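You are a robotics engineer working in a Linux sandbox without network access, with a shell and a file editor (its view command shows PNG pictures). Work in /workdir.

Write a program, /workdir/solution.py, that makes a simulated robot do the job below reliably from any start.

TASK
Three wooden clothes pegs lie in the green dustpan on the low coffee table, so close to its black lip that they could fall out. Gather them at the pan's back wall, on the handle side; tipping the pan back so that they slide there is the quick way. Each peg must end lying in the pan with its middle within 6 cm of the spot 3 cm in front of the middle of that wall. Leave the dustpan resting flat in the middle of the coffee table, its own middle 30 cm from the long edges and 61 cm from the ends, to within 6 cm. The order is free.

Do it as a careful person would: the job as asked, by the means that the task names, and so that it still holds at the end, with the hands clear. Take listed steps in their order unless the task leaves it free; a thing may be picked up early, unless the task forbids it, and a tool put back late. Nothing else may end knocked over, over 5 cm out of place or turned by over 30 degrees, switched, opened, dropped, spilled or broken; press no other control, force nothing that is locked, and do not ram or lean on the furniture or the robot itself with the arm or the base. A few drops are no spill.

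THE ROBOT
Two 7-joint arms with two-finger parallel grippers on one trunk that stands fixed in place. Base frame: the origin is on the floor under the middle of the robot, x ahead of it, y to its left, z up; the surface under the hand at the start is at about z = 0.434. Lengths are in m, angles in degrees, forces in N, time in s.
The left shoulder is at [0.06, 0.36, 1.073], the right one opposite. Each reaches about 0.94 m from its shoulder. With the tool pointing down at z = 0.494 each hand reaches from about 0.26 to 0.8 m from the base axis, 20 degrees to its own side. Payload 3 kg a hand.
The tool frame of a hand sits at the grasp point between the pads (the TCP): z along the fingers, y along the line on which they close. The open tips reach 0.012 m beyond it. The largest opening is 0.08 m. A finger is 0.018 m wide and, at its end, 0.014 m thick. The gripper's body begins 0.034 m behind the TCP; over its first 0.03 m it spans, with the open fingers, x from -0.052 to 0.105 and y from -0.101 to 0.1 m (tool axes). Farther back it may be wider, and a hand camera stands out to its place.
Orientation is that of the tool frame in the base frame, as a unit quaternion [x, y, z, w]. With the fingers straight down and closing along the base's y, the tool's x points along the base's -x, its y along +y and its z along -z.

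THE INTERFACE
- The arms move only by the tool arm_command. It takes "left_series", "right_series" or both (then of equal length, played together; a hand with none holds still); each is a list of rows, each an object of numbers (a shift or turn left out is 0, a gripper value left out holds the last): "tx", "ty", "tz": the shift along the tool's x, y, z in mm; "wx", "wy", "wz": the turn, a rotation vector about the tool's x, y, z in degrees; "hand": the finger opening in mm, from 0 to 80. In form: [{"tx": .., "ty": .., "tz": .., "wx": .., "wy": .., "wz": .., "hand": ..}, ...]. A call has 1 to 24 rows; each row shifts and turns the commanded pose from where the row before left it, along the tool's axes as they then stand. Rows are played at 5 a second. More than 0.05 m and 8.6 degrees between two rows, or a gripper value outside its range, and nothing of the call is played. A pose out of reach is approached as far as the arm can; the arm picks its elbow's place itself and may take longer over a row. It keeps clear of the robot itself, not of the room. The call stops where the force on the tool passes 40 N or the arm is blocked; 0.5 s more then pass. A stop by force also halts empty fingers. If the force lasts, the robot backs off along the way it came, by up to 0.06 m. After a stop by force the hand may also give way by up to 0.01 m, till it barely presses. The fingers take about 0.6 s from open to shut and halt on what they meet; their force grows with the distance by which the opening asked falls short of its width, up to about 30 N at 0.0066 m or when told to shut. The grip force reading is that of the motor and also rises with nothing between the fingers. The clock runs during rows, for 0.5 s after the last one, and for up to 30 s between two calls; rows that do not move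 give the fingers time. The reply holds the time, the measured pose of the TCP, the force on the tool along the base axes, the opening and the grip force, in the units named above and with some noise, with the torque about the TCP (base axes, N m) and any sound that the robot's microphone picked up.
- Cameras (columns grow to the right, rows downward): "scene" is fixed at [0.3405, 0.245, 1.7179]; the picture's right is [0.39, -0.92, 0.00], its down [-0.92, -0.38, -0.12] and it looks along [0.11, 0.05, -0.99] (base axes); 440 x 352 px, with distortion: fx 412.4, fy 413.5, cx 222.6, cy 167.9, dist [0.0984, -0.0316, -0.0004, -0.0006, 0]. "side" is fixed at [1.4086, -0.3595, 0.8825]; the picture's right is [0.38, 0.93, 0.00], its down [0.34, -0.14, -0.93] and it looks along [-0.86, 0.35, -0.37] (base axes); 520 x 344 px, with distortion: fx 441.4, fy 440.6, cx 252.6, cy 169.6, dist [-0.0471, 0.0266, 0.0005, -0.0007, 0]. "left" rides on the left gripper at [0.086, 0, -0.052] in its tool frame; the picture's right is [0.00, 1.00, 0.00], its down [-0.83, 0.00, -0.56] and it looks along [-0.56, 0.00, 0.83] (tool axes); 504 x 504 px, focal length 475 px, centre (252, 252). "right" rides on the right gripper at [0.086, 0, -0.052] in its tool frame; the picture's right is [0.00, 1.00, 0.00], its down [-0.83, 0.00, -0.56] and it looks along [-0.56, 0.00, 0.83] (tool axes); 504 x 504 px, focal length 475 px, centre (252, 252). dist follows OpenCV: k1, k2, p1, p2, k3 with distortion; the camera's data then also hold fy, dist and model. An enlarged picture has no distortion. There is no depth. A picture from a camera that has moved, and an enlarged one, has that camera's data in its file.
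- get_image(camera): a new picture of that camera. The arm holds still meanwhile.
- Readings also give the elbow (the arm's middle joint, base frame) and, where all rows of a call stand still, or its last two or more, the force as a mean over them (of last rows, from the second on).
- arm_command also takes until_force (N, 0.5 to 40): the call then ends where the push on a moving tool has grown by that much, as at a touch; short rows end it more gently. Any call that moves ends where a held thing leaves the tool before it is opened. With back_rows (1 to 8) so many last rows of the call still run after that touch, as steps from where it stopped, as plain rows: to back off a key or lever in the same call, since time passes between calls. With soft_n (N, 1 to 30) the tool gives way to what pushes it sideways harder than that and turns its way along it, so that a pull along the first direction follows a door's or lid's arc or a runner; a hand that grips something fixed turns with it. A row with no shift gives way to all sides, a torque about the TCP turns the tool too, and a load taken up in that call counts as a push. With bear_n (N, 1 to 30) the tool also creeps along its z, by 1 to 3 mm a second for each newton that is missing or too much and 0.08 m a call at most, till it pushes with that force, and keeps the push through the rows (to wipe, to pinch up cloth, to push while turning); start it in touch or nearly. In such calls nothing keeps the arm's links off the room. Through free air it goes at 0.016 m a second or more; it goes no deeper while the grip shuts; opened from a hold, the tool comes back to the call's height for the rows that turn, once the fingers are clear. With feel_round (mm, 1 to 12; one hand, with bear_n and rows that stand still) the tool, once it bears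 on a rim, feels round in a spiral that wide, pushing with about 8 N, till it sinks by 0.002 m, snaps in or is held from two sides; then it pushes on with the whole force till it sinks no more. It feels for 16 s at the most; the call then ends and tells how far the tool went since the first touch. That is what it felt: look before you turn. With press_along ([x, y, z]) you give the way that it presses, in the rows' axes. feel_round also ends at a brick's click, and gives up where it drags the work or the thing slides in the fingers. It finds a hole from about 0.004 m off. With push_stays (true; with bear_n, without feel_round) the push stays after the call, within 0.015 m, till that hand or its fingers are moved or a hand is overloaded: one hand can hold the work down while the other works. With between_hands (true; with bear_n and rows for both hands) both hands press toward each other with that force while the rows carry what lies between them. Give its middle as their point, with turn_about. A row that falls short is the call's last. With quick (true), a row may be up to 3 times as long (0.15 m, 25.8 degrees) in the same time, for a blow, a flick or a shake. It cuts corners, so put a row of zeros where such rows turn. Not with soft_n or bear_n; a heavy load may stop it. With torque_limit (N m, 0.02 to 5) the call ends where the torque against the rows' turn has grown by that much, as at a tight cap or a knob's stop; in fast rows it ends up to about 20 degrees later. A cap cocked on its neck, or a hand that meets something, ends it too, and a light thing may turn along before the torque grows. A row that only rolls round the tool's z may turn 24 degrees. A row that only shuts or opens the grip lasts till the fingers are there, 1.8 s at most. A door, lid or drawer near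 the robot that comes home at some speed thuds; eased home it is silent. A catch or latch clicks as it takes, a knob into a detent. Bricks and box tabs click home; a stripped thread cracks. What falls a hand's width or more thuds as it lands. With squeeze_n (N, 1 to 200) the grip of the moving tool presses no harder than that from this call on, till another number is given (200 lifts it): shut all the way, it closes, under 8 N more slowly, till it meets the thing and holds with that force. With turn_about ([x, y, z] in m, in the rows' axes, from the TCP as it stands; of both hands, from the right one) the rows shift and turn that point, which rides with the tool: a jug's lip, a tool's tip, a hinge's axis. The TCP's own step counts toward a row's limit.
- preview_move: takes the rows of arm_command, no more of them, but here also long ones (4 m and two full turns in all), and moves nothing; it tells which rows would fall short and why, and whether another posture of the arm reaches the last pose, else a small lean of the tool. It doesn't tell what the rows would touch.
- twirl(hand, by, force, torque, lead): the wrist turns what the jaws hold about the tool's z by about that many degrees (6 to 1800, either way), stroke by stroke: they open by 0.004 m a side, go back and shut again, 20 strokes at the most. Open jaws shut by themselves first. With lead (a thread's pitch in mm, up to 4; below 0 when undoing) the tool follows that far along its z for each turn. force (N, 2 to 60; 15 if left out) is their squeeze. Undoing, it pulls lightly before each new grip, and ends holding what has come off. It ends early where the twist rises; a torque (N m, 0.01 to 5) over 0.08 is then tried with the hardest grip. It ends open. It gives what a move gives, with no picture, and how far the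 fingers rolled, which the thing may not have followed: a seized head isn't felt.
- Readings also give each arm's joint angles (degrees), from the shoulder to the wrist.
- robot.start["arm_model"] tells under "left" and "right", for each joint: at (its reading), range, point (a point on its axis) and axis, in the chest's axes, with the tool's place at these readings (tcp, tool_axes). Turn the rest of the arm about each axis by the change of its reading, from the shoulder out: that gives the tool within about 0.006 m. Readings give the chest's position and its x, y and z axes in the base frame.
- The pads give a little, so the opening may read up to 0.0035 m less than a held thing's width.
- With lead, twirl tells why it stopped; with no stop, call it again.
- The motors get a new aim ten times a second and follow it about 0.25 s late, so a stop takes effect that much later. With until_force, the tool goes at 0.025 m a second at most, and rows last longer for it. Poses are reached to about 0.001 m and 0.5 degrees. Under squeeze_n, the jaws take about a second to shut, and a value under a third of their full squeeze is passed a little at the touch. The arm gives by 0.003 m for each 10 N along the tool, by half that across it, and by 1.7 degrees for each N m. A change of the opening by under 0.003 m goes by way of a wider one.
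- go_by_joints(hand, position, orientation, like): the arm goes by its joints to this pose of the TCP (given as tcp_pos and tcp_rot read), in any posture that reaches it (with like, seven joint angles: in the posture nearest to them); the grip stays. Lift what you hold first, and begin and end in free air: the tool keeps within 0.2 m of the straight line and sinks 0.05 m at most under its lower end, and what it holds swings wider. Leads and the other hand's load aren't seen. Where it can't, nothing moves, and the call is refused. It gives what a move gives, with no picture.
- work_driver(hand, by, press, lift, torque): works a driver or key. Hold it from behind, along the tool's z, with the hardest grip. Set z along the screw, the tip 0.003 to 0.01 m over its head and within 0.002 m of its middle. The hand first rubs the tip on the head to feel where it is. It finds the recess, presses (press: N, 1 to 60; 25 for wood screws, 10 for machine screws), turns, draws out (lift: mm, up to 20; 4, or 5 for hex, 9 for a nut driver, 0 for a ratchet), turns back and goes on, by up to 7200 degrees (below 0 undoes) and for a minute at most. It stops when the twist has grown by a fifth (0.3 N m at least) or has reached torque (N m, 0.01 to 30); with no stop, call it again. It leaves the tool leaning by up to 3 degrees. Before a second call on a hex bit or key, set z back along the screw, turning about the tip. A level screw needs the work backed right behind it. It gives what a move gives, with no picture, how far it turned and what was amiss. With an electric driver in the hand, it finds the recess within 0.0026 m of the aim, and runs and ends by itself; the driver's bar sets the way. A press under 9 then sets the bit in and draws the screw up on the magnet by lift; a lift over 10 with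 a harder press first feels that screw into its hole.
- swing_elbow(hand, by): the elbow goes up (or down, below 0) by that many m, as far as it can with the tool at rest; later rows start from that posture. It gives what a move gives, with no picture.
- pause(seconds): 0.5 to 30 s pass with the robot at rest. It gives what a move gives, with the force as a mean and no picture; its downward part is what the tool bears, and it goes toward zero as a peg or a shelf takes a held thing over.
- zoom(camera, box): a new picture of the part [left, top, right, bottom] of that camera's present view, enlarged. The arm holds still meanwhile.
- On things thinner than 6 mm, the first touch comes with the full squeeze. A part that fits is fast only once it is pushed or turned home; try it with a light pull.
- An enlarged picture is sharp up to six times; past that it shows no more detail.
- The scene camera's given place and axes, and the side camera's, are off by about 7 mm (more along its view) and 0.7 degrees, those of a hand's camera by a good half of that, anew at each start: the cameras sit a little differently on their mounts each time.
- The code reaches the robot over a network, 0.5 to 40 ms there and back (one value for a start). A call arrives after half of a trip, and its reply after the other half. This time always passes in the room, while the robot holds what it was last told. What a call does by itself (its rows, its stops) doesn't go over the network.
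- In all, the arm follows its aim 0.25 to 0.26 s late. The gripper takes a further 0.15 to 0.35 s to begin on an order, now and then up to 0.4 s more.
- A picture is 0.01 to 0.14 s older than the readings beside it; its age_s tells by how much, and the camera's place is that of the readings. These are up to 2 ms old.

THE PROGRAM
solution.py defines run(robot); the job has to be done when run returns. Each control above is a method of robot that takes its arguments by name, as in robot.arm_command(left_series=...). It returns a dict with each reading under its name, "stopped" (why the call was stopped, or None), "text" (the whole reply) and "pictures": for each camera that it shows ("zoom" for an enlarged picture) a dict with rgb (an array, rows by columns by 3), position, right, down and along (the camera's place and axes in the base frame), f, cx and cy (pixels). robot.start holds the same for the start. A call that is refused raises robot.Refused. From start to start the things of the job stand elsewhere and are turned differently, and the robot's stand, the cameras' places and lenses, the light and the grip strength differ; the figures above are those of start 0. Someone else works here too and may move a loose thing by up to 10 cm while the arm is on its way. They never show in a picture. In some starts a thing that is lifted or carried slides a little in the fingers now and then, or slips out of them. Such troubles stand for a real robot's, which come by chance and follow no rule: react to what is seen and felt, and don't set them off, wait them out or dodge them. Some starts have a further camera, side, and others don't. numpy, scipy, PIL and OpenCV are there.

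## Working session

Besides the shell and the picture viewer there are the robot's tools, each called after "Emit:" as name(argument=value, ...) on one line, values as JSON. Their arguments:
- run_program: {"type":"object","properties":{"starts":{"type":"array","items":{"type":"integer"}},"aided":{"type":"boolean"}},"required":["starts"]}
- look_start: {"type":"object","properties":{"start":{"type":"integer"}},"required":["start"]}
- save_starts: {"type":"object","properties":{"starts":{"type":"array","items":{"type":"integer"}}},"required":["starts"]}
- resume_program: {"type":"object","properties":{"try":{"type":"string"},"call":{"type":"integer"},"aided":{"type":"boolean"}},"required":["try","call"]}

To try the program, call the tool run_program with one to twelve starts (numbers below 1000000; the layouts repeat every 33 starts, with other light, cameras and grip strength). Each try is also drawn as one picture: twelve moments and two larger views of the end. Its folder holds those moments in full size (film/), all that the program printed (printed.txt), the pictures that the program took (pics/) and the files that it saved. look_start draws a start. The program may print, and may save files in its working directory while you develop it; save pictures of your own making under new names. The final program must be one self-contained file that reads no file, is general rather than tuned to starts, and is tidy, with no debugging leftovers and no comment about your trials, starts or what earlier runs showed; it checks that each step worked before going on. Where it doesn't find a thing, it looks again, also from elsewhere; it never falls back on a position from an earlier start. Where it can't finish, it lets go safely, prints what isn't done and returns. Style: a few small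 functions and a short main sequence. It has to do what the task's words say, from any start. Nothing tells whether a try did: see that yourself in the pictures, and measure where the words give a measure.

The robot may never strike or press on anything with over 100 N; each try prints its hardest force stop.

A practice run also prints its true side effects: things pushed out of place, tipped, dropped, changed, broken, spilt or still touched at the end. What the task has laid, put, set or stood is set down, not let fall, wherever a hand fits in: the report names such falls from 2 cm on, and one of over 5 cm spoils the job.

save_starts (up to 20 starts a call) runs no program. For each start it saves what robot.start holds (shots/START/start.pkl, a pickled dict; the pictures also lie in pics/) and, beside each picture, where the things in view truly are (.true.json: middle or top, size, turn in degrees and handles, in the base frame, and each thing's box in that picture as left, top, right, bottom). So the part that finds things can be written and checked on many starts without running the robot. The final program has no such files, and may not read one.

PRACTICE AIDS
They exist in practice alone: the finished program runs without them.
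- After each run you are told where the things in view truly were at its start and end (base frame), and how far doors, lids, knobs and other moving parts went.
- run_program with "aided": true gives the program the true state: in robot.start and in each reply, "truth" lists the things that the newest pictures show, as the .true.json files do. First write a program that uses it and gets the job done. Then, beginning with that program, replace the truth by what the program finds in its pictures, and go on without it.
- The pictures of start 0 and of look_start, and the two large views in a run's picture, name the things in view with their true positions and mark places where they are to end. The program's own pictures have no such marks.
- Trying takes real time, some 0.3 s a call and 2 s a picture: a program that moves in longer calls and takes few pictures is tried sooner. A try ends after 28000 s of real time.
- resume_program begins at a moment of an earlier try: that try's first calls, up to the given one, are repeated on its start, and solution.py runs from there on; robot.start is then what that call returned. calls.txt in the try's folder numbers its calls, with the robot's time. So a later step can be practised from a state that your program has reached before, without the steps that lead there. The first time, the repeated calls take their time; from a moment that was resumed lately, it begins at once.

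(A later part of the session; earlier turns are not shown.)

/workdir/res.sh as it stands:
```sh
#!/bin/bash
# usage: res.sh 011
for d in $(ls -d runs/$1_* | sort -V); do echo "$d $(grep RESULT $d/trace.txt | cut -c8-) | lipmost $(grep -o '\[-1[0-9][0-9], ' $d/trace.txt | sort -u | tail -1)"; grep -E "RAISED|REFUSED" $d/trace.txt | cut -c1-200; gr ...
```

Emit:
run_program(starts=[79,35,42], aided=true)

```text
start 79: the program ran to its end; ended at 165 s after 130 calls; force stops 0; side effects: none; picture: runs/023_start79/film.png
truly, at the start (base frame, m): clothes peg middle [0.615, 0.15, 0.443], turned -92.0 degrees; dustpan top [0.561, 0.1, 0.439], turned 0.0 degrees; clothes peg middle [0.628, 0.091, 0.443], turned -90.0 degrees; clothes peg middle [0.615, 0.05, 0.443], turned -88.0 degrees; dustpan middle [0.523, 0.1, 0.466], turned 0.0 degrees; coffee table top [0.452, -0.141, 0.434], turned -93.0 degrees
truly, at the end (base frame, m): clothes peg middle [0.73, 0.175, 0.44], turned -66.0 degrees; dustpan top [0.561, 0.1, 0.439], turned 0.0 degrees; clothes peg middle [0.628, 0.091, 0.443], turned -90.0 degrees; clothes peg middle [0.615, 0.05, 0.443], turned -88.0 degrees; dustpan middle [0.523, 0.1, 0.466], turned 0.0 degrees; coffee table top [0.452, -0.141, 0.434], turned -93.0 degrees
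Looking again: a move fell short
Looking again: it found no way there; nothing moved
Looking again: a fallen peg is out of reach
Looking again: it found no way there; nothing moved
Looking again: a fallen peg is out of reach
Looking again: it found no way there; nothing moved
Looking again: a fallen peg is out of reach
Looking again: it found no way there; nothing moved
Looking again: a fallen peg is out of reach
Looking again: it found no way there; nothing moved
Looking again: a fallen peg is out of reach
Looking again: it found no way there; nothing moved
Looking again: a fallen peg is out of reach
Looking again: it found no way there; nothing moved
Looking again: a fallen peg is out of reach
Looking again: it found no way there; nothing moved
Not done: the pegs were not seen gathered at the back wall.
Not done: the dustpan was not seen in the middle of the table.

start 35: the program ran to its end; ended at 329 s after 201 calls; force stops 0; side effects: none; picture: runs/023_start35/film.png
truly, at the start (base frame, m): clothes peg middle [0.51, -0.198, 0.443], turned 133.0 degrees; dustpan top [0.513, -0.124, 0.439], turned -135.0 degrees; clothes peg middle [0.459, -0.165, 0.443], turned 135.0 degrees; clothes peg middle [0.439, -0.126, 0.443], turned 137.0 degrees; dustpan middle [0.539, -0.097, 0.466], turned -135.0 degrees; coffee table top [0.429, 0.134, 0.434], turned 132.0 degrees
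truly, at the end (base frame, m): clothes peg middle [0.461, 0.146, 0.442], turned 140.0 degrees; dustpan top [0.406, 0.111, 0.439], turned -129.0 degrees; clothes peg middle [0.429, 0.157, 0.442], turned 133.0 degrees; clothes peg middle [0.455, 0.167, 0.442], turned 140.0 degrees; dustpan middle [0.43, 0.141, 0.466], turned -129.0 degrees; coffee table top [0.429, 0.134, 0.434], turned 132.0 degrees
Looking again: the dustpan has been moved
Looking again: the side wall slipped out of the fingers
Looking again: the fingertips missed the peg
Done: the pegs lie at the back wall and the dustpan rests in the middle of the table.

start 42: the program ran to its end; ended at 343 s after 208 calls; force stops 1, the hardest at 40 N; side effects: none; picture: runs/023_start42/film.png
truly, at the start (base frame, m): clothes peg middle [0.496, -0.321, 0.443], turned 88.0 degrees; dustpan top [0.55, -0.271, 0.439], turned 180.0 degrees; clothes peg middle [0.483, -0.262, 0.443], turned 90.0 degrees; clothes peg middle [0.496, -0.221, 0.443], turned 92.0 degrees; dustpan middle [0.588, -0.271, 0.466], turned 180.0 degrees; coffee table top [0.498, 0.091, 0.434], turned 87.0 degrees
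truly, at the end (base frame, m): clothes peg middle [0.546, 0.093, 0.442], turned 91.0 degrees; dustpan top [0.472, 0.094, 0.439], turned -179.0 degrees; clothes peg middle [0.519, 0.099, 0.442], turned 101.0 degrees; clothes peg middle [0.533, 0.125, 0.442], turned 91.0 degrees; dustpan middle [0.51, 0.095, 0.466], turned -179.0 degrees; coffee table top [0.498, 0.091, 0.434], turned 87.0 degrees
Looking again: the dustpan has been moved
Looking again: the side wall slipped out of the fingers
Looking again: the fingertips missed the peg
Looking again: stopped in row 18 (left hand): the force on the tool passed its limit at 40 N (the readings are from after the stop); the commanded pose is now the measured one
Done: the pegs lie at the back wall and the dustpan rests in the middle of the table.
```

```bash
cd /workdir && ./res.sh 023 | grep -v RAISED; for d in runs/023_*; do echo $d; grep -E "HACK|RAISED|put_back|tip_back|drag_in|draw_to" $d/trace.txt | cut -c1-120; done
```

```text
runs/023_start35 t 329.3 calls 201 pan off 7 tilt 0 yaw 51.0 pegs [25, 11, 27] table [0.429, 0.134, 0.434] | lipmost [-145, 
runs/023_start42 t 343.4 calls 208 pan off 13 tilt 0 yaw 1.0 pegs [27, 4, 33] table [0.498, 0.091, 0.434] | lipmost [-144, 
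runs/023_start79 t 161.2 calls 130 pan off 251 tilt 0 yaw -180.0 pegs [229, 114, 113] table [0.452, -0.141, 0.434] | lipmost [-144, 
25 go_by_joints REFUSED it found no way there; nothing moved
40 go_by_joints REFUSED it found no way there; nothing moved
55 go_by_joints REFUSED it found no way there; nothing moved
70 go_by_joints REFUSED it found no way there; nothing moved
85 go_by_joints REFUSED it found no way there; nothing moved
100 go_by_joints REFUSED it found no way there; nothing moved
115 go_by_joints REFUSED it found no way there; nothing moved
130 go_by_joints REFUSED it found no way there; nothing moved
runs/023_start35
HACK peg out
    put_back -> None 0.4
HACK pan off
    draw_to_middle RAISED the dustpan has been moved
HACK slip draw
    draw_to_middle RAISED the side wall slipped out of the fingers
    draw_to_middle -> array([-0.0778,  0.17  ,  0.    ]) 0.1
HACK peg off
    drag_inward RAISED the fingertips missed the peg
    find_table RAISED the table is not seen well enough
    drag_inward -> None 0.1
HACK slip tip
    tip_back -> None 0.1
    tip_back -> None 0.1
runs/023_start42
HACK peg out
    put_back -> None 0.1
HACK pan off
    draw_to_middle RAISED the dustpan has been moved
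HACK slip draw
    draw_to_middle RAISED the side wall slipped out of the fingers
    draw_to_middle -> array([-0.0515,  0.2586,  0.    ]) 0.1
HACK peg off
    drag_inward RAISED the fingertips missed the peg
    drag_inward RAISED stopped in row 18 (left hand): the force on the tool passed its limit at 40 N (the readings are f
HACK slip tip
    tip_back -> None 0.1
    draw_to_middle -> array([0.0545, 0.0018, 0.    ]) 0.1
    tip_back -> None 0.1
runs/023_start79
HACK peg out
    locate_pan RAISED it found no way there; nothing moved
    put_back RAISED a fallen peg is out of reach
    locate_pan RAISED it found no way there; nothing moved
    put_back RAISED a fallen peg is out of reach
    locate_pan RAISED it found no way there; nothing moved
    put_back RAISED a fallen peg is out of reach
    locate_pan RAISED it found no way there; nothing moved
    put_back RAISED a fallen peg is out of reach
    locate_pan RAISED it found no way there; nothing moved
    put_back RAISED a fallen peg is out of reach
    locate_pan RAISED it found no way there; nothing moved
    put_back RAISED a fallen peg is out of reach
    locate_pan RAISED it found no way there; nothing moved
    put_back RAISED a fallen peg is out of reach
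    locate_pan RAISED it found no way there; nothing moved
```

```bash
cd /workdir && S='s/ q \[[^]]*\]//; s/(\.[0-9]{3})[0-9]+/\1/g'; grep -B12 -A4 "RAISED stopped" runs/023_start42/trace.txt | sed -E "$S" | cut -c1-260; grep -B6 -A8 "find_table RAISED" runs/023_start35/trace.txt | sed -E "$S" | cut -c1-150;  sed -n '/HACK slip tip/,/tip_back/p' runs/023_start42/trace.txt | sed -E "$S" | cut -c1-230
```

```text
    find_pan -> array([0.553, 0.099, 0.430, 1.058]) 0.2
    find_pegs -> [((-0.085), (9.714e-17), 90), ((-0.131), (0.054), 90), ((-0.145), (0.012), 90)] 1.4
122 preview_move every row is in reach
123 arm left 203.2 [0.417, 0.166, 0.548] F [0.4, 0.4, 0.0] T [0.0, 0.04, -0.01] w 0.080 g 0.0 pan [0.55, 0.096, 0.434] 1.0 tilt 0 [[-85, -1, 9, 91], [-144, 10, 9, 90], [-130, 52, 9, 92]] 
124 get_image {'camera': 'left'}
    refine -> (array([0.003, 0.005]), (0.067)) 0.0
    still_there -> np.True_ 0.0
125 arm left 205.4 [0.417, 0.166, 0.547] F [0.3, -1.0, 0.4] T [0.0, -0.01, -0.02] w 0.0 g 21.8 pan [0.55, 0.096, 0.434] 1.0 tilt 0 [[-85, -1, 9, 91], [-144, 10, 9, 90], [-130, 52, 9, 92]] 
126 arm left 210.1 [0.417, 0.166, 0.467] F [-0.5, 0.6, -0.4] T [0.02, 0.02, 0.0] w 0.0 g 21.9 pan [0.55, 0.096, 0.434] 1.0 tilt 0 [[-85, -1, 9, 91], [-144, 10, 9, 90], [-130, 52, 9, 92]] 
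127 arm left 210.8 [0.417, 0.166, 0.467] F [0.2, 0.6, 0.6] T [0.0, 0.05, 0.03] w 0.0 g 21.7 pan [0.55, 0.096, 0.434] 1.0 tilt 0 [[-85, -1, 9, 91], [-144, 10, 9, 90], [-130, 52, 9, 92]] 
128 arm left 212.4 [0.417, 0.166, 0.460] F [-0.1, -0.9, -0.2] T [0.0, 0.02, 0.01] w 0.0 g 22.1 pan [0.55, 0.096, 0.434] 1.0 tilt 0 [[-85, -1, 9, 91], [-144, 10, 9, 90], [-130, 52, 9, 92]] STOP stopped in row 5 (left hand): the force on the tool changed by as m
129 arm left 216.6 [0.434, 0.136, 0.460] F [0.9, -0.7, -0.4] T [0.03, 0.02, -0.02] w 0.009 g 1.5 pan [0.55, 0.096, 0.434] 1.0 tilt 0 [[-85, -1, 9, 91], [-144, 10, 9, 90], [-114, 23, 9, 92]] STOP stopped in row 18 (left hand): the force on the tool passed its l
    drag_inward RAISED stopped in row 18 (left hand): the force on the tool passed its limit at 40 N (the readings are from after the stop); the commanded pose is now the measured one
130 arm left 218.9 [0.433, 0.137, 0.621] F [0.3, -0.3, 0.1] T [-0.02, 0.0, 0.0] w 0.000 g 0.0 pan [0.55, 0.096, 0.434] 1.0 tilt 0 [[-85, -1, 9, 91], [-144, 10, 9, 90], [-114, 21, 9, 92]] 
131 go_ left 222.1 [0.502, 0.360, 1.099] F [-0.1, 0.0, -0.3] T [0.02, 0.01, 0.0] w 0.000 g 0.1 pan [0.55, 0.096, 0.434] 1.0 tilt 0 [[-85, -1, 9, 91], [-144, 10, 9, 90], [-114, 21, 9, 92]] 
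132 arm left 224.4 [0.502, 0.360, 1.099] F [0.3, 0.0, 0.6] T [-0.06, 0.05, 0.02] w 0.080 g 0.1 pan [0.55, 0.096, 0.434] 1.0 tilt 0 [[-85, -1, 9, 91], [-144, 10, 9, 90], [-114, 21, 9, 92]] 
133 get_image {'camera': 'scene'}
116 arm left 192.9 [0.436, 0.051, 0.612] F [-0.2, -0.4, 0.3] T [0.04, 0.02, -0.01] w 0.0 g 31.5 pan [0.456, 0.173, 0.434] 46.0 tilt 0 [[-132, -49, 9, 
117 go_ left 195.9 [0.502, 0.360, 1.098] F [0.5, -0.8, -0.5] T [0.03, 0.02, -0.03] w 0.0 g 32.1 pan [0.456, 0.173, 0.434] 46.0 tilt 0 [[-132, -49, 9, 
118 arm left 198.0 [0.502, 0.359, 1.099] F [0.7, -0.2, 0.2] T [0.01, 0.01, -0.02] w 0.079 g 0.0 pan [0.456, 0.173, 0.434] 46.0 tilt 0 [[-132, -49, 9, 
119 get_image {'camera': 'scene'}
120 get_image {'camera': 'left'}
121 get_image {'camera': 'right'}
    find_table RAISED the table is not seen well enough
122 go_ left 204.2 [0.642, 0.22, 1.098] F [-0.3, 0.4, -0.3] T [-0.02, 0.01, -0.01] w 0.079 g 0.1 pan [0.456, 0.173, 0.434] 46.0 tilt 0 [[-132, -49, 9,
123 go_ right 206.2 [0.642, -0.22, 1.098] F [0.6, -0.3, 0.6] T [0.0, 0.01, 0.04] w 0.080 g 0.1 pan [0.456, 0.173, 0.434] 46.0 tilt 0 [[-132, -49, 9, 8
124 get_image {'camera': 'scene'}
125 get_image {'camera': 'left'}
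126 get_image {'camera': 'right'}
    find_table -> (array([0.423, 0.133, 0.434 ]), 133) 3.3
    find_green_patch -> array([0.412, 0.130, 0.454 ]) 0.0
127 go_ right 211.9 [0.502, -0.359, 1.098] F [0.6, -0.3, -0.4] T [0.0, 0.04, 0.04] w 0.080 g 0.1 pan [0.456, 0.173, 0.434] 46.0 tilt 0 [[-132, -49, 9,
HACK slip tip
151 arm left 251.9 [0.514, 0.096, 0.475] F [0.6, 0.6, -0.2] T [0.02, -0.02, -0.02] w 0.026 g 0.0 pan [0.492, 0.096, 0.434] 1.0 tilt 0 [[-82, 0, 9, 91], [-139, 10, 9, 90], [-110, 21, 9, 92]] 
152 arm left 253.4 [0.518, 0.096, 0.472] F [0.9, -0.3, -0.1] T [0.01, -0.01, -0.03] w 0.026 g 0.1 pan [0.492, 0.096, 0.434] 1.0 tilt 0 [[-82, 0, 9, 91], [-139, 10, 9, 90], [-110, 21, 9, 92]] 
153 arm left 254.6 [0.521, 0.095, 0.475] F [-0.5, -1.3, 3.5] T [0.02, -0.15, -0.08] w 0.026 g 0.1 pan [0.493, 0.096, 0.434] 1.0 tilt 1 [[-83, 0, 9, 91], [-139, 10, 10, 90], [-110, 21, 10, 92]] 
154 arm left 255.7 [0.522, 0.096, 0.484] F [-0.1, -0.5, 0.6] T [-0.01, 0.01, 0.01] w 0.026 g 0.0 pan [0.495, 0.096, 0.434] 1.0 tilt 0 [[-82, -1, 9, 92], [-139, 8, 9, 90], [-110, 20, 9, 93]] 
155 arm left 256.8 [0.525, 0.096, 0.496] F [-0.2, -0.3, -0.1] T [0.03, -0.01, 0.0] w 0.026 g 0.0 pan [0.495, 0.096, 0.434] 1.0 tilt 0 [[-82, -1, 9, 92], [-139, 8, 9, 90], [-110, 20, 9, 93]] 
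156 arm left 258.3 [0.525, 0.096, 0.496] F [0.1, -0.2, -0.7] T [0.02, 0.03, 0.01] w 0.026 g 0.1 pan [0.495, 0.096, 0.434] 1.0 tilt 0 [[-82, -1, 9, 92], [-139, 8, 9, 90], [-110, 20, 9, 93]] 
157 arm left 262.2 [0.565, 0.094, 0.482] F [0.2, -0.5, -0.6] T [0.01, -0.01, 0.0] w 0.026 g 0.1 pan [0.496, 0.095, 0.434] 1.0 tilt 0 [[-83, -1, 9, 92], [-139, 9, 9, 90], [-111, 21, 9, 93]] 
158 arm left 265.4 [0.567, 0.095, 0.458] F [2.4, 0.4, 4.5] T [0.04, -0.05, -0.02] w 0.026 g 0.1 pan [0.495, 0.095, 0.434] 1.0 tilt 2 [[-82, -1, 8, 92], [-139, 9, 9, 90], [-110, 21, 9, 93]] 
159 arm left 267.9 [0.566, 0.095, 0.459] F [0.0, 0.6, 2.2] T [0.02, -0.06, -0.01] w 0.046 g 0.1 pan [0.495, 0.095, 0.434] 1.0 tilt 1 [[-83, -1, 8, 92], [-139, 10, 9, 90], [-110, 21, 9, 93]] 
160 arm left 270.2 [0.582, 0.095, 0.616] F [0.1, -1.5, 0.7] T [-0.03, 0.04, 0.01] w 0.046 g 0.0 pan [0.495, 0.095, 0.434] 1.0 tilt 0 [[-82, -1, 9, 92], [-139, 10, 9, 90], [-110, 21, 9, 93]] 
    tip_back -> None 0.1
```

```bash
cd /workdir && ls && cat main.py
```

```text
body_aided.py
body_prev.py
cal_dev.py
data.pkl
data2.pkl
det.py
det2.py
det3.py
det4.py
det4r.py
drags.sh
ed.py
evalvis.py
exp1.py
exp2.py
exphead.py
feat.py
hack.py
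kin.py
lib_aided.py
main.py
main_dev.py
main_v3.py
mkdata.py
mont.py
near_dev.py
pegs_dev.py
pics
pm.py
prep.py
rect.pkl
res.sh
runs
scan.py
shots
showmask.py
solution.py
start0
stats.py
summ.py
summ2.py
tilts.sh
tri.py
vis.py
wrap.py
"""Gather the pegs at the dustpan's back wall and leave the pan in the middle of the table.

The pan is drawn to the middle by a side wall, pegs that lie far to a side are dragged inward,
and the pan is tipped back by its handle. Each step follows from a fresh look.

A pan is (x, y, z, yaw) of its own frame: the origin is under the middle of the back wall,
u points along the handle, v across the pan and h up. A peg is (u, v, yaw) in that frame.
A pose is (position, rotation) of the tool.
"""
from itertools import product

import cv2
import numpy as np
from scipy.optimize import minimize
from scipy.spatial.transform import Rotation

TABLE_Z, TABLE_LENGTH, TABLE_WIDTH = 0.434, 1.22, 0.60
PEG_LENGTH, PEG_WIDTH, CELL = 0.072, 0.0135, 0.002  # pegs are sought on a grid of such cells
PAN_MIDDLE, TRAY = (-0.05, 0, 0), (-0.11, 0, 0)  # the middle with and without the handle
PAN_CORNERS = [half + [(u, -v, h) for u, v, h in half] for half in (  # of the green tray and of the handle
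    [(-0.166, 0.1225, 0.004), (-0.166, 0.1225, 0.014), (-0.045, 0.1225, 0.05), (0.005, 0.1225, 0.05), (0.005, 0.1225, 0)],
    [(0, 0.01, 0.043), (0.04, 0.012, 0.047), (0.1, 0.012, 0.053), (0.132, 0.008, 0.056)])]
PAN_UNDERSIDE = [(0.003, 0, 0), (0.133, 0, 0.045)]  # what comes nearest to the table as it tips back
HANDLE_GRIP = np.array([0.016, 0, 0.034])  # here the fingers also brace the back wall
HANDLE_LEAST = 0.016  # a narrower grip holds no handle
ON_PEG = 0.0253  # the tool's h with the fingertips on a peg in the pan
SPOT = (-0.03, 0)
TILTS = (8, 16, 21, 26, 32)

DOWN = Rotation.from_quat([0, 1, 0, 0])
CAMERA_DOWN = DOWN * Rotation.from_euler("y", 34, degrees=True)
CAMERA_IN_TOOL = (0.086, 0, -0.052)
UP = np.array([0, 0, 1.0])


class Setback(Exception):
    """A step did not go as planned."""


class OutOfReach(Setback):
    """This arm cannot do the step."""


# ---------------------------------------------------------------- geometry

def turn(axis, degrees):
    return Rotation.from_euler(axis, degrees, degrees=True)


def in_base(pan, points):
    return np.asarray(points) @ turn("z", pan[3]).as_matrix().T + pan[:3]


def centred(middle, yaw):
    """The pan as it lies with its middle on that point."""
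    return np.r_[middle - turn("z", yaw).apply(PAN_MIDDLE), yaw]


def on_pan_floor(u, v):
    return (-0.163 < u) & (u < 0.01) & (abs(v) < 0.115)


def grid(xs, ys, z):
    x, y = np.meshgrid(xs, ys, indexing="ij")
    return np.stack([x, y, np.full_like(x, z)], -1)


def project(picture, points):
    seen = (points - picture["position"]) @ np.array([picture[k] for k in ("right", "down", "along")]).T
    xy = seen[..., :2] / np.maximum(seen[..., 2:], 1e-3)
    k1, k2 = picture.get("dist", (0, 0))[:2]
    r2 = np.minimum((xy ** 2).sum(-1, keepdims=True), 1)
    focal = picture["f"], picture.get("fy", picture["f"])
    return xy * (1 + k1 * r2 + k2 * r2 ** 2) * focal + (picture["cx"] - 0.5, picture["cy"] - 0.5)


def sample(picture, image, cells):
    """The image's values where the picture shows a grid of points; 0 out of view."""
    return cv2.remap(np.float32(image), np.float32(project(picture, cells)), None, cv2.INTER_LINEAR)


# ---------------------------------------------------------------- seeing

def channels(picture):
    return cv2.split(cv2.GaussianBlur(np.float32(picture["rgb"]), (0, 0), 0.8))


def brown(picture):
    r, g, _ = channels(picture)
    return r - g > 0.15 * (r + g + 6)


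def green(picture):
    r, g, b = channels(picture)
    return g - np.maximum(r, b) > 0.17 * (g + 6)


def warm(picture):
    r, g, b = channels(picture)
    return r - g + 0.25 * (r - b) > 0.025 * (r + g + 6)


def pale_streaks(picture):
    r, g, b = channels(picture)
    return cv2.morphologyEx(np.log(np.maximum(3 * r - g - b, 0) + 80), cv2.MORPH_TOPHAT, np.ones((25, 25))) > 0.65


def find_table(pictures):
    """The middle and yaw of the table-sized rectangle that is most brown."""
    cells = grid(np.arange(-0.6, 1.6, 0.01), np.arange(-1.1, 1.1, 0.01), TABLE_Z)
    votes = np.array([sample(p, np.where(brown(p), 1, -1), cells) for p in pictures])
    evidence = np.float32(np.where(votes.max(0) > 0, 1, 0.5 * votes.min(0)))

    def scores(yaw):
        box = cv2.boxPoints(((70, 70), (100 * TABLE_WIDTH - 1, 100 * TABLE_LENGTH - 1), -yaw))
        top = cv2.fillConvexPoly(np.zeros((141, 141), np.float32), np.int32(16 * box), 1, shift=4)
        return cv2.filter2D(evidence, -1, top / top.sum(), borderType=cv2.BORDER_CONSTANT)

    yaw = max(range(180), key=lambda a: scores(a).max())
    score = scores(yaw)
    best = cells[score > score.max() - 0.008]
    if score.max() < 0.5 or np.ptp(best, axis=0).max() > 0.06:
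        raise Setback("the table is not seen well enough")
    return best.mean(0), yaw


def find_green_patch(pictures, middle, yaw):
    """The middle of the largest green patch on the table."""
    cells = in_base(np.r_[middle, yaw], grid(np.arange(-0.65, 0.65, 0.01), np.arange(-0.34, 0.34, 0.01), 0.02))
    mask = np.uint8(np.max([sample(p, green(p), cells) for p in pictures], 0) > 0.5)
    _, labels, stats, _ = cv2.connectedComponentsWithStats(mask)
    areas = stats[1:, cv2.CC_STAT_AREA]
    if areas.max(initial=0) < 100:
        raise Setback("the dustpan is not seen on the table")
    return cells[labels == 1 + areas.argmax()].mean(0)


def pan_mask(picture):
    """The largest green shape, with the holes that pegs and glare leave in it filled."""
    mask = cv2.morphologyEx(np.uint8(green(picture)), cv2.MORPH_OPEN, np.ones((3, 3)))
    mask = cv2.morphologyEx(mask, cv2.MORPH_CLOSE, np.ones((21, 21)))
    outlines = cv2.findContours(mask, cv2.RETR_EXTERNAL, cv2.CHAIN_APPROX_SIMPLE)[0]
    return cv2.drawContours(np.zeros_like(mask), sorted(outlines, key=cv2.contourArea)[-1:], -1, 1, cv2.FILLED)


def misfit(pan, picture, mask):
    """How far the outline of a pan lying there differs from the mask, from 0 to 1."""
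    drawn = np.zeros_like(mask)
    for part in PAN_CORNERS:
        corners = project(picture, in_base(pan, part))
        cv2.fillConvexPoly(drawn, cv2.convexHull(np.int32(16 * corners.clip(-4000, 4000))), 1, shift=4)
    return (cv2.countNonZero(drawn ^ mask) + 1) / (cv2.countNonZero(drawn | mask) + 1)


def refine(cost, guess, steps):
    for scale in (1, 0.3):
        simplex = np.vstack([guess, guess + scale * np.diag(steps)])
        fit = minimize(cost, guess, method="Nelder-Mead", options=dict(initial_simplex=simplex, xatol=1, fatol=1e-4))
        guess = fit.x
    return fit.x, fit.fun


def find_pan(picture):
    mask = pan_mask(picture)
    cells = grid(np.arange(-0.3, 0.3, 0.002), np.arange(-0.3, 0.3, 0.002), 0) + np.r_[picture["position"][:2], TABLE_Z]
    inside = cells[sample(picture, mask, cells) > 0.5]
    if len(inside) < 1000:
        raise Setback("the dustpan is not in view")
    guesses = [np.r_[inside.mean(0) + turn("z", yaw).apply([0.072, 0, 0]), yaw] for yaw in range(0, 360, 6)]

    def cost(pan):
        return misfit(pan, picture, mask)

    pan, error = refine(cost, min(guesses, key=cost), [0.01, 0.01, 0.01, 3])
    if error > 0.12 or abs(pan[2] - TABLE_Z) > 0.025:
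        raise Setback("the dustpan is not seen lying flat")
    return pan


def still_there(picture, pan):
    mask = pan_mask(picture)
    shift, error = refine(lambda xy: misfit(pan + np.r_[xy, 0, 0], picture, mask), np.zeros(2), [0.01, 0.01])
    return np.linalg.norm(shift) < 0.016 and error < 0.3


def best_cover(covers, count):
    """So many rows as together cover the most columns, and how many they cover."""
    teams = np.random.default_rng(0).integers(len(covers), size=(200, count))
    for _ in range(9):
        bare = 1 - covers[teams[:, 1:]].max(1)
        teams = np.c_[teams[:, 1:], (bare @ covers.T).argmax(1)]
    covered = covers[teams].max(1).sum(1)
    return teams[covered.argmax()], covered.max()


def fit_pegs(wood):
    """The three peg-sized bars that cover most of these points; None if two do nearly as well."""
    area = PEG_LENGTH * PEG_WIDTH / CELL ** 2
    if not area < len(wood) < 6 * area:
        return None
    bars, covers = [], []
    for yaw in range(0, 180, 5):
        along, across = np.abs((wood[:, None] - wood) @ turn("z", yaw).as_matrix()[:2, :2]).T
        cover = (along < PEG_LENGTH / 2) & (across < PEG_WIDTH / 2)
        filled = cover.sum(1) > 0.45 * area
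        bars += [(u, v, yaw) for u, v in wood[filled]]
        covers += list(cover[filled])
    if not bars:
        return None
    (_, by_two), (best, by_three) = (best_cover(np.float32(covers), count) for count in (2, 3))
    return [bars[i] for i in best] if by_three - by_two > 0.45 * area else None


def find_pegs(picture):
    """The three pegs, sought in the pan and then around it. Their hue tells only against the green floor."""
    pan = find_pan(picture)
    for margin in (0, 0.1):
        cells = grid(np.arange(-0.204 - margin, 0.003 + margin, CELL), np.arange(-0.114 - margin, 0.115 + margin, CELL), 0.013)
        by_hue, by_light = (sample(picture, cue(picture), in_base(pan, cells)) > 0.5 for cue in (warm, pale_streaks))
        pegs = fit_pegs(cells[by_light | by_hue & on_pan_floor(cells[..., 0], cells[..., 1])][:, :2])
        if pegs:
            return pegs
    raise Setback("three pegs are not seen at the dustpan")


# ---------------------------------------------------------------- moving

class Arm:
    def __init__(self, robot, hand):
        self.robot, self.hand, self.reading = robot, hand, robot.start
        self.side = 1 if hand == "left" else -1
        self.aim = self.pose()  # the commanded pose, from which rows count
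        self.holds = False

    def pose(self):
        return np.array(self.reading[self.hand + "_tcp_pos"]), Rotation.from_quat(self.reading[self.hand + "_tcp_rot"])

    def width(self):
        return self.reading[self.hand + "_grip_width"]

    def distance(self, point):
        return np.hypot(point[0] - 0.06, point[1] - 0.36 * self.side)

    def upright(self, yaw):
        """Fingers down at this yaw or half a turn from it, whichever suits the wrist."""
        return turn("z", self.side * (60 - (60 - self.side * yaw) % 180)) * DOWN

    def picture(self, camera=None):
        camera = camera or self.hand
        return self.robot.get_image(camera=camera)["pictures"][camera]

    def rows(self, way, step, swing):
        rows, (start, rotation) = [], self.aim
        for end, last in way:
            spin = (rotation.inv() * last).as_rotvec(degrees=True)
            count = 1 + int(max(np.linalg.norm(end - start) / step, np.linalg.norm(spin) / swing))
            for i in range(count):
                axes = rotation * Rotation.from_rotvec(spin * i / count, degrees=True)
                row = np.r_[1000 * axes.inv().apply(end - start), spin] / count
                rows.append(dict(zip(("tx", "ty", "tz", "wx", "wy", "wz"), row.tolist())))
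            start, rotation = end, last
        return rows

    def reaches(self, way):
        return "fall short" not in self.robot.preview_move(**{self.hand + "_series": self.rows(way, 4, 360)})["text"]

    def command(self, rows, **options):
        self.reading = self.robot.arm_command(**{self.hand + "_series": rows}, **options)

    def attempt(self, way, step=0.04, swing=8, **options):
        """Move through these poses. Gives the setback that ended the move early, if any."""
        rows = self.rows(way, step, swing)
        for i in range(0, len(rows), 24):
            self.command(rows[i:i + 24], **options)
            if self.reading["stopped"]:
                break
        self.aim = position, rotation = self.pose()
        if self.reading["stopped"]:
            return Setback(self.reading["stopped"])
        if np.linalg.norm(position - way[-1][0]) > 0.008 or (rotation.inv() * way[-1][1]).magnitude() > np.radians(4):
            return OutOfReach("a move fell short")
        self.aim = way[-1]

    def move(self, way, **options):
        setback = self.attempt(way, **options)
        if setback:
            raise setback

    def grip(self, opening, squeeze=200):
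        self.command([{"hand": opening}] * 4, squeeze_n=squeeze)

    def pinch(self, thing, least, most, squeeze=200):
        self.holds = True
        self.grip(0, squeeze)
        if not least < self.width() < most:
            raise Setback(f"the fingers missed the {thing}")

    def let_go(self, gap=20):
        """Loosen any hold by that many mm and draw the fingers straight back from the table."""
        if self.holds:
            self.grip(min(1000 * self.width() + gap, 80))
            self.holds = False
        position, rotation = self.aim
        if position[2] < TABLE_Z + 0.15:
            self.attempt([(position - rotation.apply([0, 0, 0.16]), rotation)], step=0.02)

    def aim_camera(self, place, yaw=0):
        """Bring the hand's camera to that place, looking straight down past open fingers."""
        rotation = turn("z", yaw) * CAMERA_DOWN
        position = place - rotation.apply(CAMERA_IN_TOOL)
        bearing = np.degrees(np.arctan2(0.36 - self.side * position[1], position[0] - 0.06))
        try:
            self.reading = self.robot.go_by_joints(
                hand=self.hand, position=position.tolist(), orientation=rotation.as_quat().tolist(),
                like=[bearing, 30, 0, 110, 0, 60, bearing + self.side * yaw])
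        except self.robot.Refused as refusal:
            raise OutOfReach(refusal)
        if self.reading["stopped"]:
            self.aim = self.pose()
            raise Setback(self.reading["stopped"])
        self.aim = position, rotation
        if self.width() < 0.075:
            self.grip(80)

    def park(self, x=0.46, y=0.36):
        place = np.array([x, self.side * y, 1.19])
        position, rotation = self.aim
        if np.linalg.norm(position + rotation.apply(CAMERA_IN_TOOL) - place) > 0.02:
            self.aim_camera(place)


# ---------------------------------------------------------------- steps

def survey(arms):
    """The table's middle and the dustpan's rough place, seen from high up."""
    pictures = []
    for x, y in ((0.46, 0.36), (0.6, 0.22), (0.36, 0.3)):
        for arm in arms:
            arm.park(x, y)
        pictures += [arms[0].picture("scene")] + [arm.picture() for arm in arms]
        try:
            middle, yaw = find_table(pictures)
            return middle, find_green_patch(pictures, middle, yaw)
        except Setback as setback:
            trouble = setback
    raise trouble


def look(arm, place, find, yaw=0):
    """What is found in the hand's picture from over that place or, failing that, from beside it."""
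    for offset in ((0, 0, 0.42), (0.04, 0.05, 0.45), (-0.04, -0.04, 0.39)):
        arm.aim_camera(np.r_[place[:2], TABLE_Z] + offset, yaw)
        try:
            return find(arm.picture())
        except Setback as setback:
            trouble = setback
    raise trouble


def locate_pan(arm, place):
    """The pan near that place. Two views a quarter turn apart cancel the camera's mounting error."""
    first = look(arm, place, find_pan)
    second = look(arm, in_base(first, TRAY), find_pan, -90 * arm.side)
    if np.linalg.norm(second[:2] - first[:2]) > 0.03:
        raise Setback("the dustpan has been moved")
    quarter = -1j * arm.side
    origin = (complex(*second[:2]) - quarter * complex(*first[:2])) / (1 - quarter)
    return np.array([origin.real, origin.imag, TABLE_Z, second[3]])


def approach(arm, pan, pose, opening):
    """Hover over a pose, make sure that the pan is still there, and come down gently."""
    hover = pose[0] + 0.08 * UP, pose[1]
    arm.move([hover])
    if not still_there(arm.picture(), pan):
        arm.let_go()
        now = locate_pan(arm, in_base(pan, TRAY))
        if np.linalg.norm(in_base(now, PAN_CORNERS[0]) - in_base(pan, PAN_CORNERS[0]), axis=1).max() > 0.01:
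            raise Setback("the dustpan has been moved")
        arm.move([hover])
    arm.grip(opening)
    arm.move([pose], step=0.004, until_force=5)


def draw_to_middle(arm, pan, middle):
    """Pinch a side wall and slide the pan toward the middle as far as the arm reaches. Gives the shift."""
    wall = min((in_base(pan, (-0.06, v, 0.032)) for v in (-0.121, 0.121)), key=arm.distance)
    rotation = arm.upright(pan[3])
    for share in (1, 0.75, 0.5):
        end = wall + share * (middle - in_base(pan, PAN_MIDDLE))
        if arm.reaches([(point, rotation) for point in (wall + 0.08 * UP, wall, end)]):
            break
    else:
        raise OutOfReach("the pan's side wall is out of reach")
    approach(arm, pan, (wall, rotation), 50)
    arm.pinch("side wall", 0.001, 0.008)
    arm.move([(point, rotation) for point in (wall + 0.003 * UP, end + 0.003 * UP, end)], step=0.012)
    if arm.width() < 0.001:
        raise Setback("the side wall slipped out of the fingers")
    arm.let_go()
    return end - wall


def put_back(arm, pan, peg):
    """Pick up a peg that has left the pan's floor and lay it across the middle of that floor."""
    u, v, yaw = peg
    rotation = arm.upright(pan[3] + yaw)
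    across = turn("z", 90 - yaw) * rotation
    grasp, lifted = ((in_base(pan, (u, v, h)), rotation) for h in (0.017, 0.07))
    carried, laid = ((in_base(pan, (-0.085, 0, h)), across) for h in (0.07, 0.022))
    if not arm.reaches([grasp, lifted, carried, laid]):
        raise OutOfReach("a fallen peg is out of reach")
    approach(arm, pan, grasp, 36)
    arm.pinch("peg", 0.005, 0.02, squeeze=10)
    arm.move([lifted, carried], step=0.015, swing=6)
    arm.attempt([laid], step=0.004, until_force=3)
    arm.let_go(gap=8)


def free_lane(peg, pegs):
    """The u, at most two peg widths toward the back wall, at which this peg best passes the others."""
    return max(peg[0] + np.arange(0, 0.0265, 0.001), key=lambda u: min(abs(u - other[0]) for other in pegs if other != peg))


def drag_inward(arm, pan, peg, pegs):
    """Press the shut fingertips on a peg's outer end and drag it toward the pan's centre line."""
    u, v, yaw = peg
    lane, offset = (free_lane(peg, pegs), 0.016) if u < -0.05 else (u, 0.035)
    tip = np.clip((u, v, 0) + turn("z", yaw).apply([0.02 * np.sign(v), 0, 0]), (-1, -0.09, 0), (-0.005, 0.09, 0))
    rotation = arm.upright(pan[3])

    def pose(du, dv, h):
        return in_base(pan, tip + (du, dv, h)), rotation

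    off_the_wall = pose(min(-0.016 - tip[0], 0), 0, ON_PEG + 0.008)
    way = [pose(lane - u, dv, ON_PEG) for dv in (0, offset * np.sign(v) - v)]
    if not arm.reaches([off_the_wall] + way):
        raise OutOfReach("a peg is out of reach")
    approach(arm, pan, off_the_wall, 0)
    arm.move([pose(0, 0, ON_PEG + 0.008)], step=0.004)
    if not arm.attempt([pose(0, 0, ON_PEG - 0.006)], step=0.002, until_force=2.5):
        raise Setback("the fingertips missed the peg")
    arm.move(way, step=0.003, bear_n=4)
    arm.let_go()


def holding(pan, hold, tilt, clearance):
    """The tool's pose with the pan held by its handle, tipped back and that far above the table."""
    rotation = turn("z", pan[3]) * turn("y", tilt)
    lowest = rotation.apply(PAN_UNDERSIDE)[:, 2].min()
    return pan[:3] + rotation.apply(HANDLE_GRIP) + (clearance - lowest) * UP, rotation * hold


def plan_tipping(arm, rest, hold):
    """A place near the pan's resting place where the arm can tip it with some range to spare."""
    for spare, reach, swivel in product((12, 4), (0.51, 0.46, 0.56), (0, -45, 45, -60, 60, -30, 30)):
        site = centred(in_base(rest, PAN_MIDDLE), rest[3] + swivel)
        site[0] += np.clip(reach - in_base(site, HANDLE_GRIP)[0], -0.06, 0.11)
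        way = [holding(site, hold, tilt, 0.01) for tilt in range(TILTS[0], TILTS[-1] + spare + 1, 4)]
        if arm.reaches(way + [holding(rest, hold, 0, -0.005)]):
            return site
    raise OutOfReach("the pan cannot be tipped from here")


def grasp_handle(arm, pan, hold):
    """Straddle the handle, push up to the back wall so that the fingers brace it, and shut. Gives the pan then."""
    along = np.r_[turn("z", pan[3]).apply([1, 0, 0]), 0]
    approach(arm, pan, holding(pan + 0.016 * along, hold, 0, 0), 50)
    pushed = pan - 0.005 * along
    arm.move([holding(pushed, hold, 0, 0)], step=0.004, until_force=10)
    arm.pinch("handle", HANDLE_LEAST, 0.03)
    return pushed


def set_down(arm, rest, hold):
    """Level the pan, higher up if it has sunk in the fingers and touches, and lower it till the table bears it."""
    for clearance in (0.015, 0.035):
        if arm.width() > HANDLE_LEAST:
            if not arm.attempt([holding(rest, hold, 0, clearance)], step=0.003, swing=2, until_force=10):
                break
    if arm.width() > HANDLE_LEAST:
        arm.attempt([holding(rest, hold, 0, -0.01)], step=0.002, swing=1, until_force=5)
    arm.let_go()


def tip_back(arm, pan, middle):
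    """Tip the pan by its handle till the pegs slide to the wall, and set it down in the middle."""
    hold = turn("y", 6) * turn("z", -pan[3]) * arm.upright(pan[3])
    rest = centred(middle, pan[3])
    pan = grasp_handle(arm, pan, hold)
    site = plan_tipping(arm, rest, hold)
    try:
        arm.move([holding(pan, hold, TILTS[0], 0.01)], step=0.005, swing=2)
        for tilt in TILTS:
            arm.move([holding(site, hold, tilt, 0.01)], step=0.01, swing=2)
        arm.move([arm.aim] * 5)
    finally:
        set_down(arm, rest, hold)


def run(robot):
    arms = [Arm(robot, hand) for hand in ("left", "right")]
    arm, place, shunned, central, gathered = arms[0], None, None, False, False
    for _ in range(16):
        try:
            if place is None:
                middle, place = survey(arms)
            arm, idle = sorted(arms, key=lambda a: (a is shunned, a.distance(place)))
            idle.park()
            pan = locate_pan(arm, place)
            place, shunned = in_base(pan, TRAY), None
            pegs = look(arm, place, find_pegs)
            central = np.linalg.norm(in_base(pan, PAN_MIDDLE) - middle) < 0.025
            gathered = all(np.hypot(u - SPOT[0], v - SPOT[1]) < 0.053 for u, v, _ in pegs)
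            fallen = [peg for peg in pegs if not on_pan_floor(*peg[:2])]
            strays = [peg for peg in pegs if abs(peg[1]) > 0.042]
            if fallen:
                put_back(arm, pan, fallen[0])
            elif not central:
                place += draw_to_middle(arm, pan, middle)
            elif gathered:
                print("Done: the pegs lie at the back wall and the dustpan rests in the middle of the table.")
                return
            elif strays:
                drag_inward(arm, pan, max(strays), pegs)
            else:
                tip_back(arm, pan, middle)
        except (Setback, robot.Refused) as setback:
            print(f"Looking again: {setback}")
            arm.let_go()
            place, shunned = None, arm if isinstance(setback, OutOfReach) else None
    if not gathered:
        print("Not done: the pegs were not seen gathered at the back wall.")
    if not central:
        print("Not done: the dustpan was not seen in the middle of the table.")
```

```bash
cd /workdir && cat wrap.py res.sh tilts.sh drags.sh ed.py; ls runs | tail -20
```

```text
# ---- development wrapper
_run = run
import pickle, time, builtins
_OUT = open('trace.txt', 'w')
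def _log(*a):
    _OUT.write(' '.join(str(x) for x in a) + '\n'); _OUT.flush()
def _state(r):
    t = r.get('truth') or []
    pans = [x for x in t if x['name'] == 'dustpan' and 'centre' in x]
    if not pans: return ''
    pan = pans[0]
    T = turn('z', pan['yaw'] + 180) * turn('y', pan['tilt'])
    o = np.array(pan['centre']) + T.apply([0.039, 0, -0.032])
    pegs = [np.round(T.inv().apply(np.array(x['centre']) - o) * 1000).astype(int).tolist() + [round((x['yaw'] - pan['yaw']) % 180)] for x in t if x['name'] == 'clothes peg']
    return f"pan {np.round(o,3).tolist()} {(pan['yaw']+360)%360-180} tilt {pan['tilt']} {pegs}"
class _Proxy:
    def __init__(s, robot): s.robot = robot; s.start = robot.start; s.Refused = robot.Refused; s.n = 0; s.last = robot.start
    def __getattr__(s, name):
        def call(**k):
            s.n += 1
            try: r = getattr(s.robot, name)(**k)
            except s.Refused as e: _log(s.n, name, 'REFUSED', e); raise
            if name == 'preview_move': _log(s.n, name, r['text'][:160].replace('\n', ' ')); return r
            s.last = r if 'truth' in r and 't' in r else s.last
            h = k.get('hand') or ('left' if 'left_series' in k else 'right' if 'right_series' in k else None)
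            if h: _log(s.n, name[:3], h, r['t'], r[h + '_tcp_pos'], 'F', r[h + '_contact_force'], 'T', r[h + '_wrist_torque'], 'w', r[h + '_grip_width'], 'g', r[h + '_gripper_force'], 'q', [round(q) for q in r[h + '_joint angles']], _state(r), ('STOP ' + r['stopped'][:110]) if r['stopped'] else '', *[l for l in r['text'].split('\n') if 'sound' in l or 'hear' in l or 'short' in l or 'longer' in l])
            else: _log(s.n, name, k)
            return r
        return call
def _trace(name):
    f = globals()[name]
    def g(*a, **k):
        t = time.process_time()
        try: r = f(*a, **k)
        except Setback as e: _log('   ', name, 'RAISED', e); raise
        _log('   ', name, '->', repr(r).replace('np.float64', '').replace('\n', ' ')[:260], round(time.process_time() - t, 1)); return r
    globals()[name] = g
for _n in ('find_table', 'find_green_patch', 'refine', 'find_pan', 'find_pegs', 'locate_pan', 'still_there', 'plan_tipping', 'draw_to_middle', 'drag_inward', 'put_back', 'tip_back'): _trace(_n)
np.set_printoptions(precision=4, suppress=True)
def run(robot):
    p = _Proxy(robot); _log('start', _state(robot.start))
    _run(p)
    t = p.last.get('truth')
    if t:
        tab = [x for x in robot.start['truth'] + t if x['name'] == 'coffee table'][0]
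        pan = [x for x in t if x['name'] == 'dustpan' and 'centre' in x][0]
        T = turn('z', pan['yaw'] + 180); spot = np.array(pan['centre']) + T.apply([0.009, 0, 0])
        d = [round(1000 * float(np.hypot(*(np.array(x['centre']) - spot)[:2]))) for x in t if x['name'] == 'clothes peg']
        _log('RESULT t', p.last['t'], 'calls', p.n, 'pan off', round(1000 * float(np.hypot(*(np.array(pan['centre']) - tab['top'])[:2]))), 'tilt', pan['tilt'], 'yaw', (pan['yaw'] + 360) % 360 - 180, 'pegs', d, 'table', tab['top'])
#!/bin/bash
# usage: res.sh 011
for d in $(ls -d runs/$1_* | sort -V); do echo "$d $(grep RESULT $d/trace.txt | cut -c8-) | lipmost $(grep -o '\[-1[0-9][0-9], ' $d/trace.txt | sort -u | tail -1)"; grep -E "RAISED|REFUSED" $d/trace.txt | cut -c1-200; grep -E "sound|hear" $d/trace.txt | cut -c1-30,180-400; done
#!/bin/bash
for d in runs/$1_*; do echo $d $(grep -c preview $d/trace.txt) $(grep plan_tipping $d/trace.txt) $(grep -o 'tilt [0-9]*' $d/trace.txt | sort -k2 -n | tail -1) $(grep -o ' g [0-9.]*' $d/trace.txt | sort -k2 -n | tail -1); done
#!/bin/bash
for d in "$@"; do echo $d; grep -B4 "drag_inward ->" $d/trace.txt | grep " arm " | sed -E 's/ T \[[^]]*\] w [^ ]* g [^ ]* q \[[^]]*\]//' | cut -c1-200 | awk 'NR%4==1||NR%4==2'; done
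s=open('main.py').read()
def cut(a,b,new):
    global s
    i=s.index(a); j=s.index(b,i) if b else len(s)
    s=s[:i]+new+s[j:]
def rep(a,b):
    global s
    assert s.count(a)==1,(a,s.count(a)); s=s.replace(a,b)
def save(): open('main.py','w').write(s)
018_start45
018_start73
018_start79
019_start79
020_start41
021_start40
021_start42
021_start50
021_start79
021_start89
021_start94
022_start40
022_start42
022_start50
022_start79
022_start89
022_start94
023_start35
023_start42
023_start79
```

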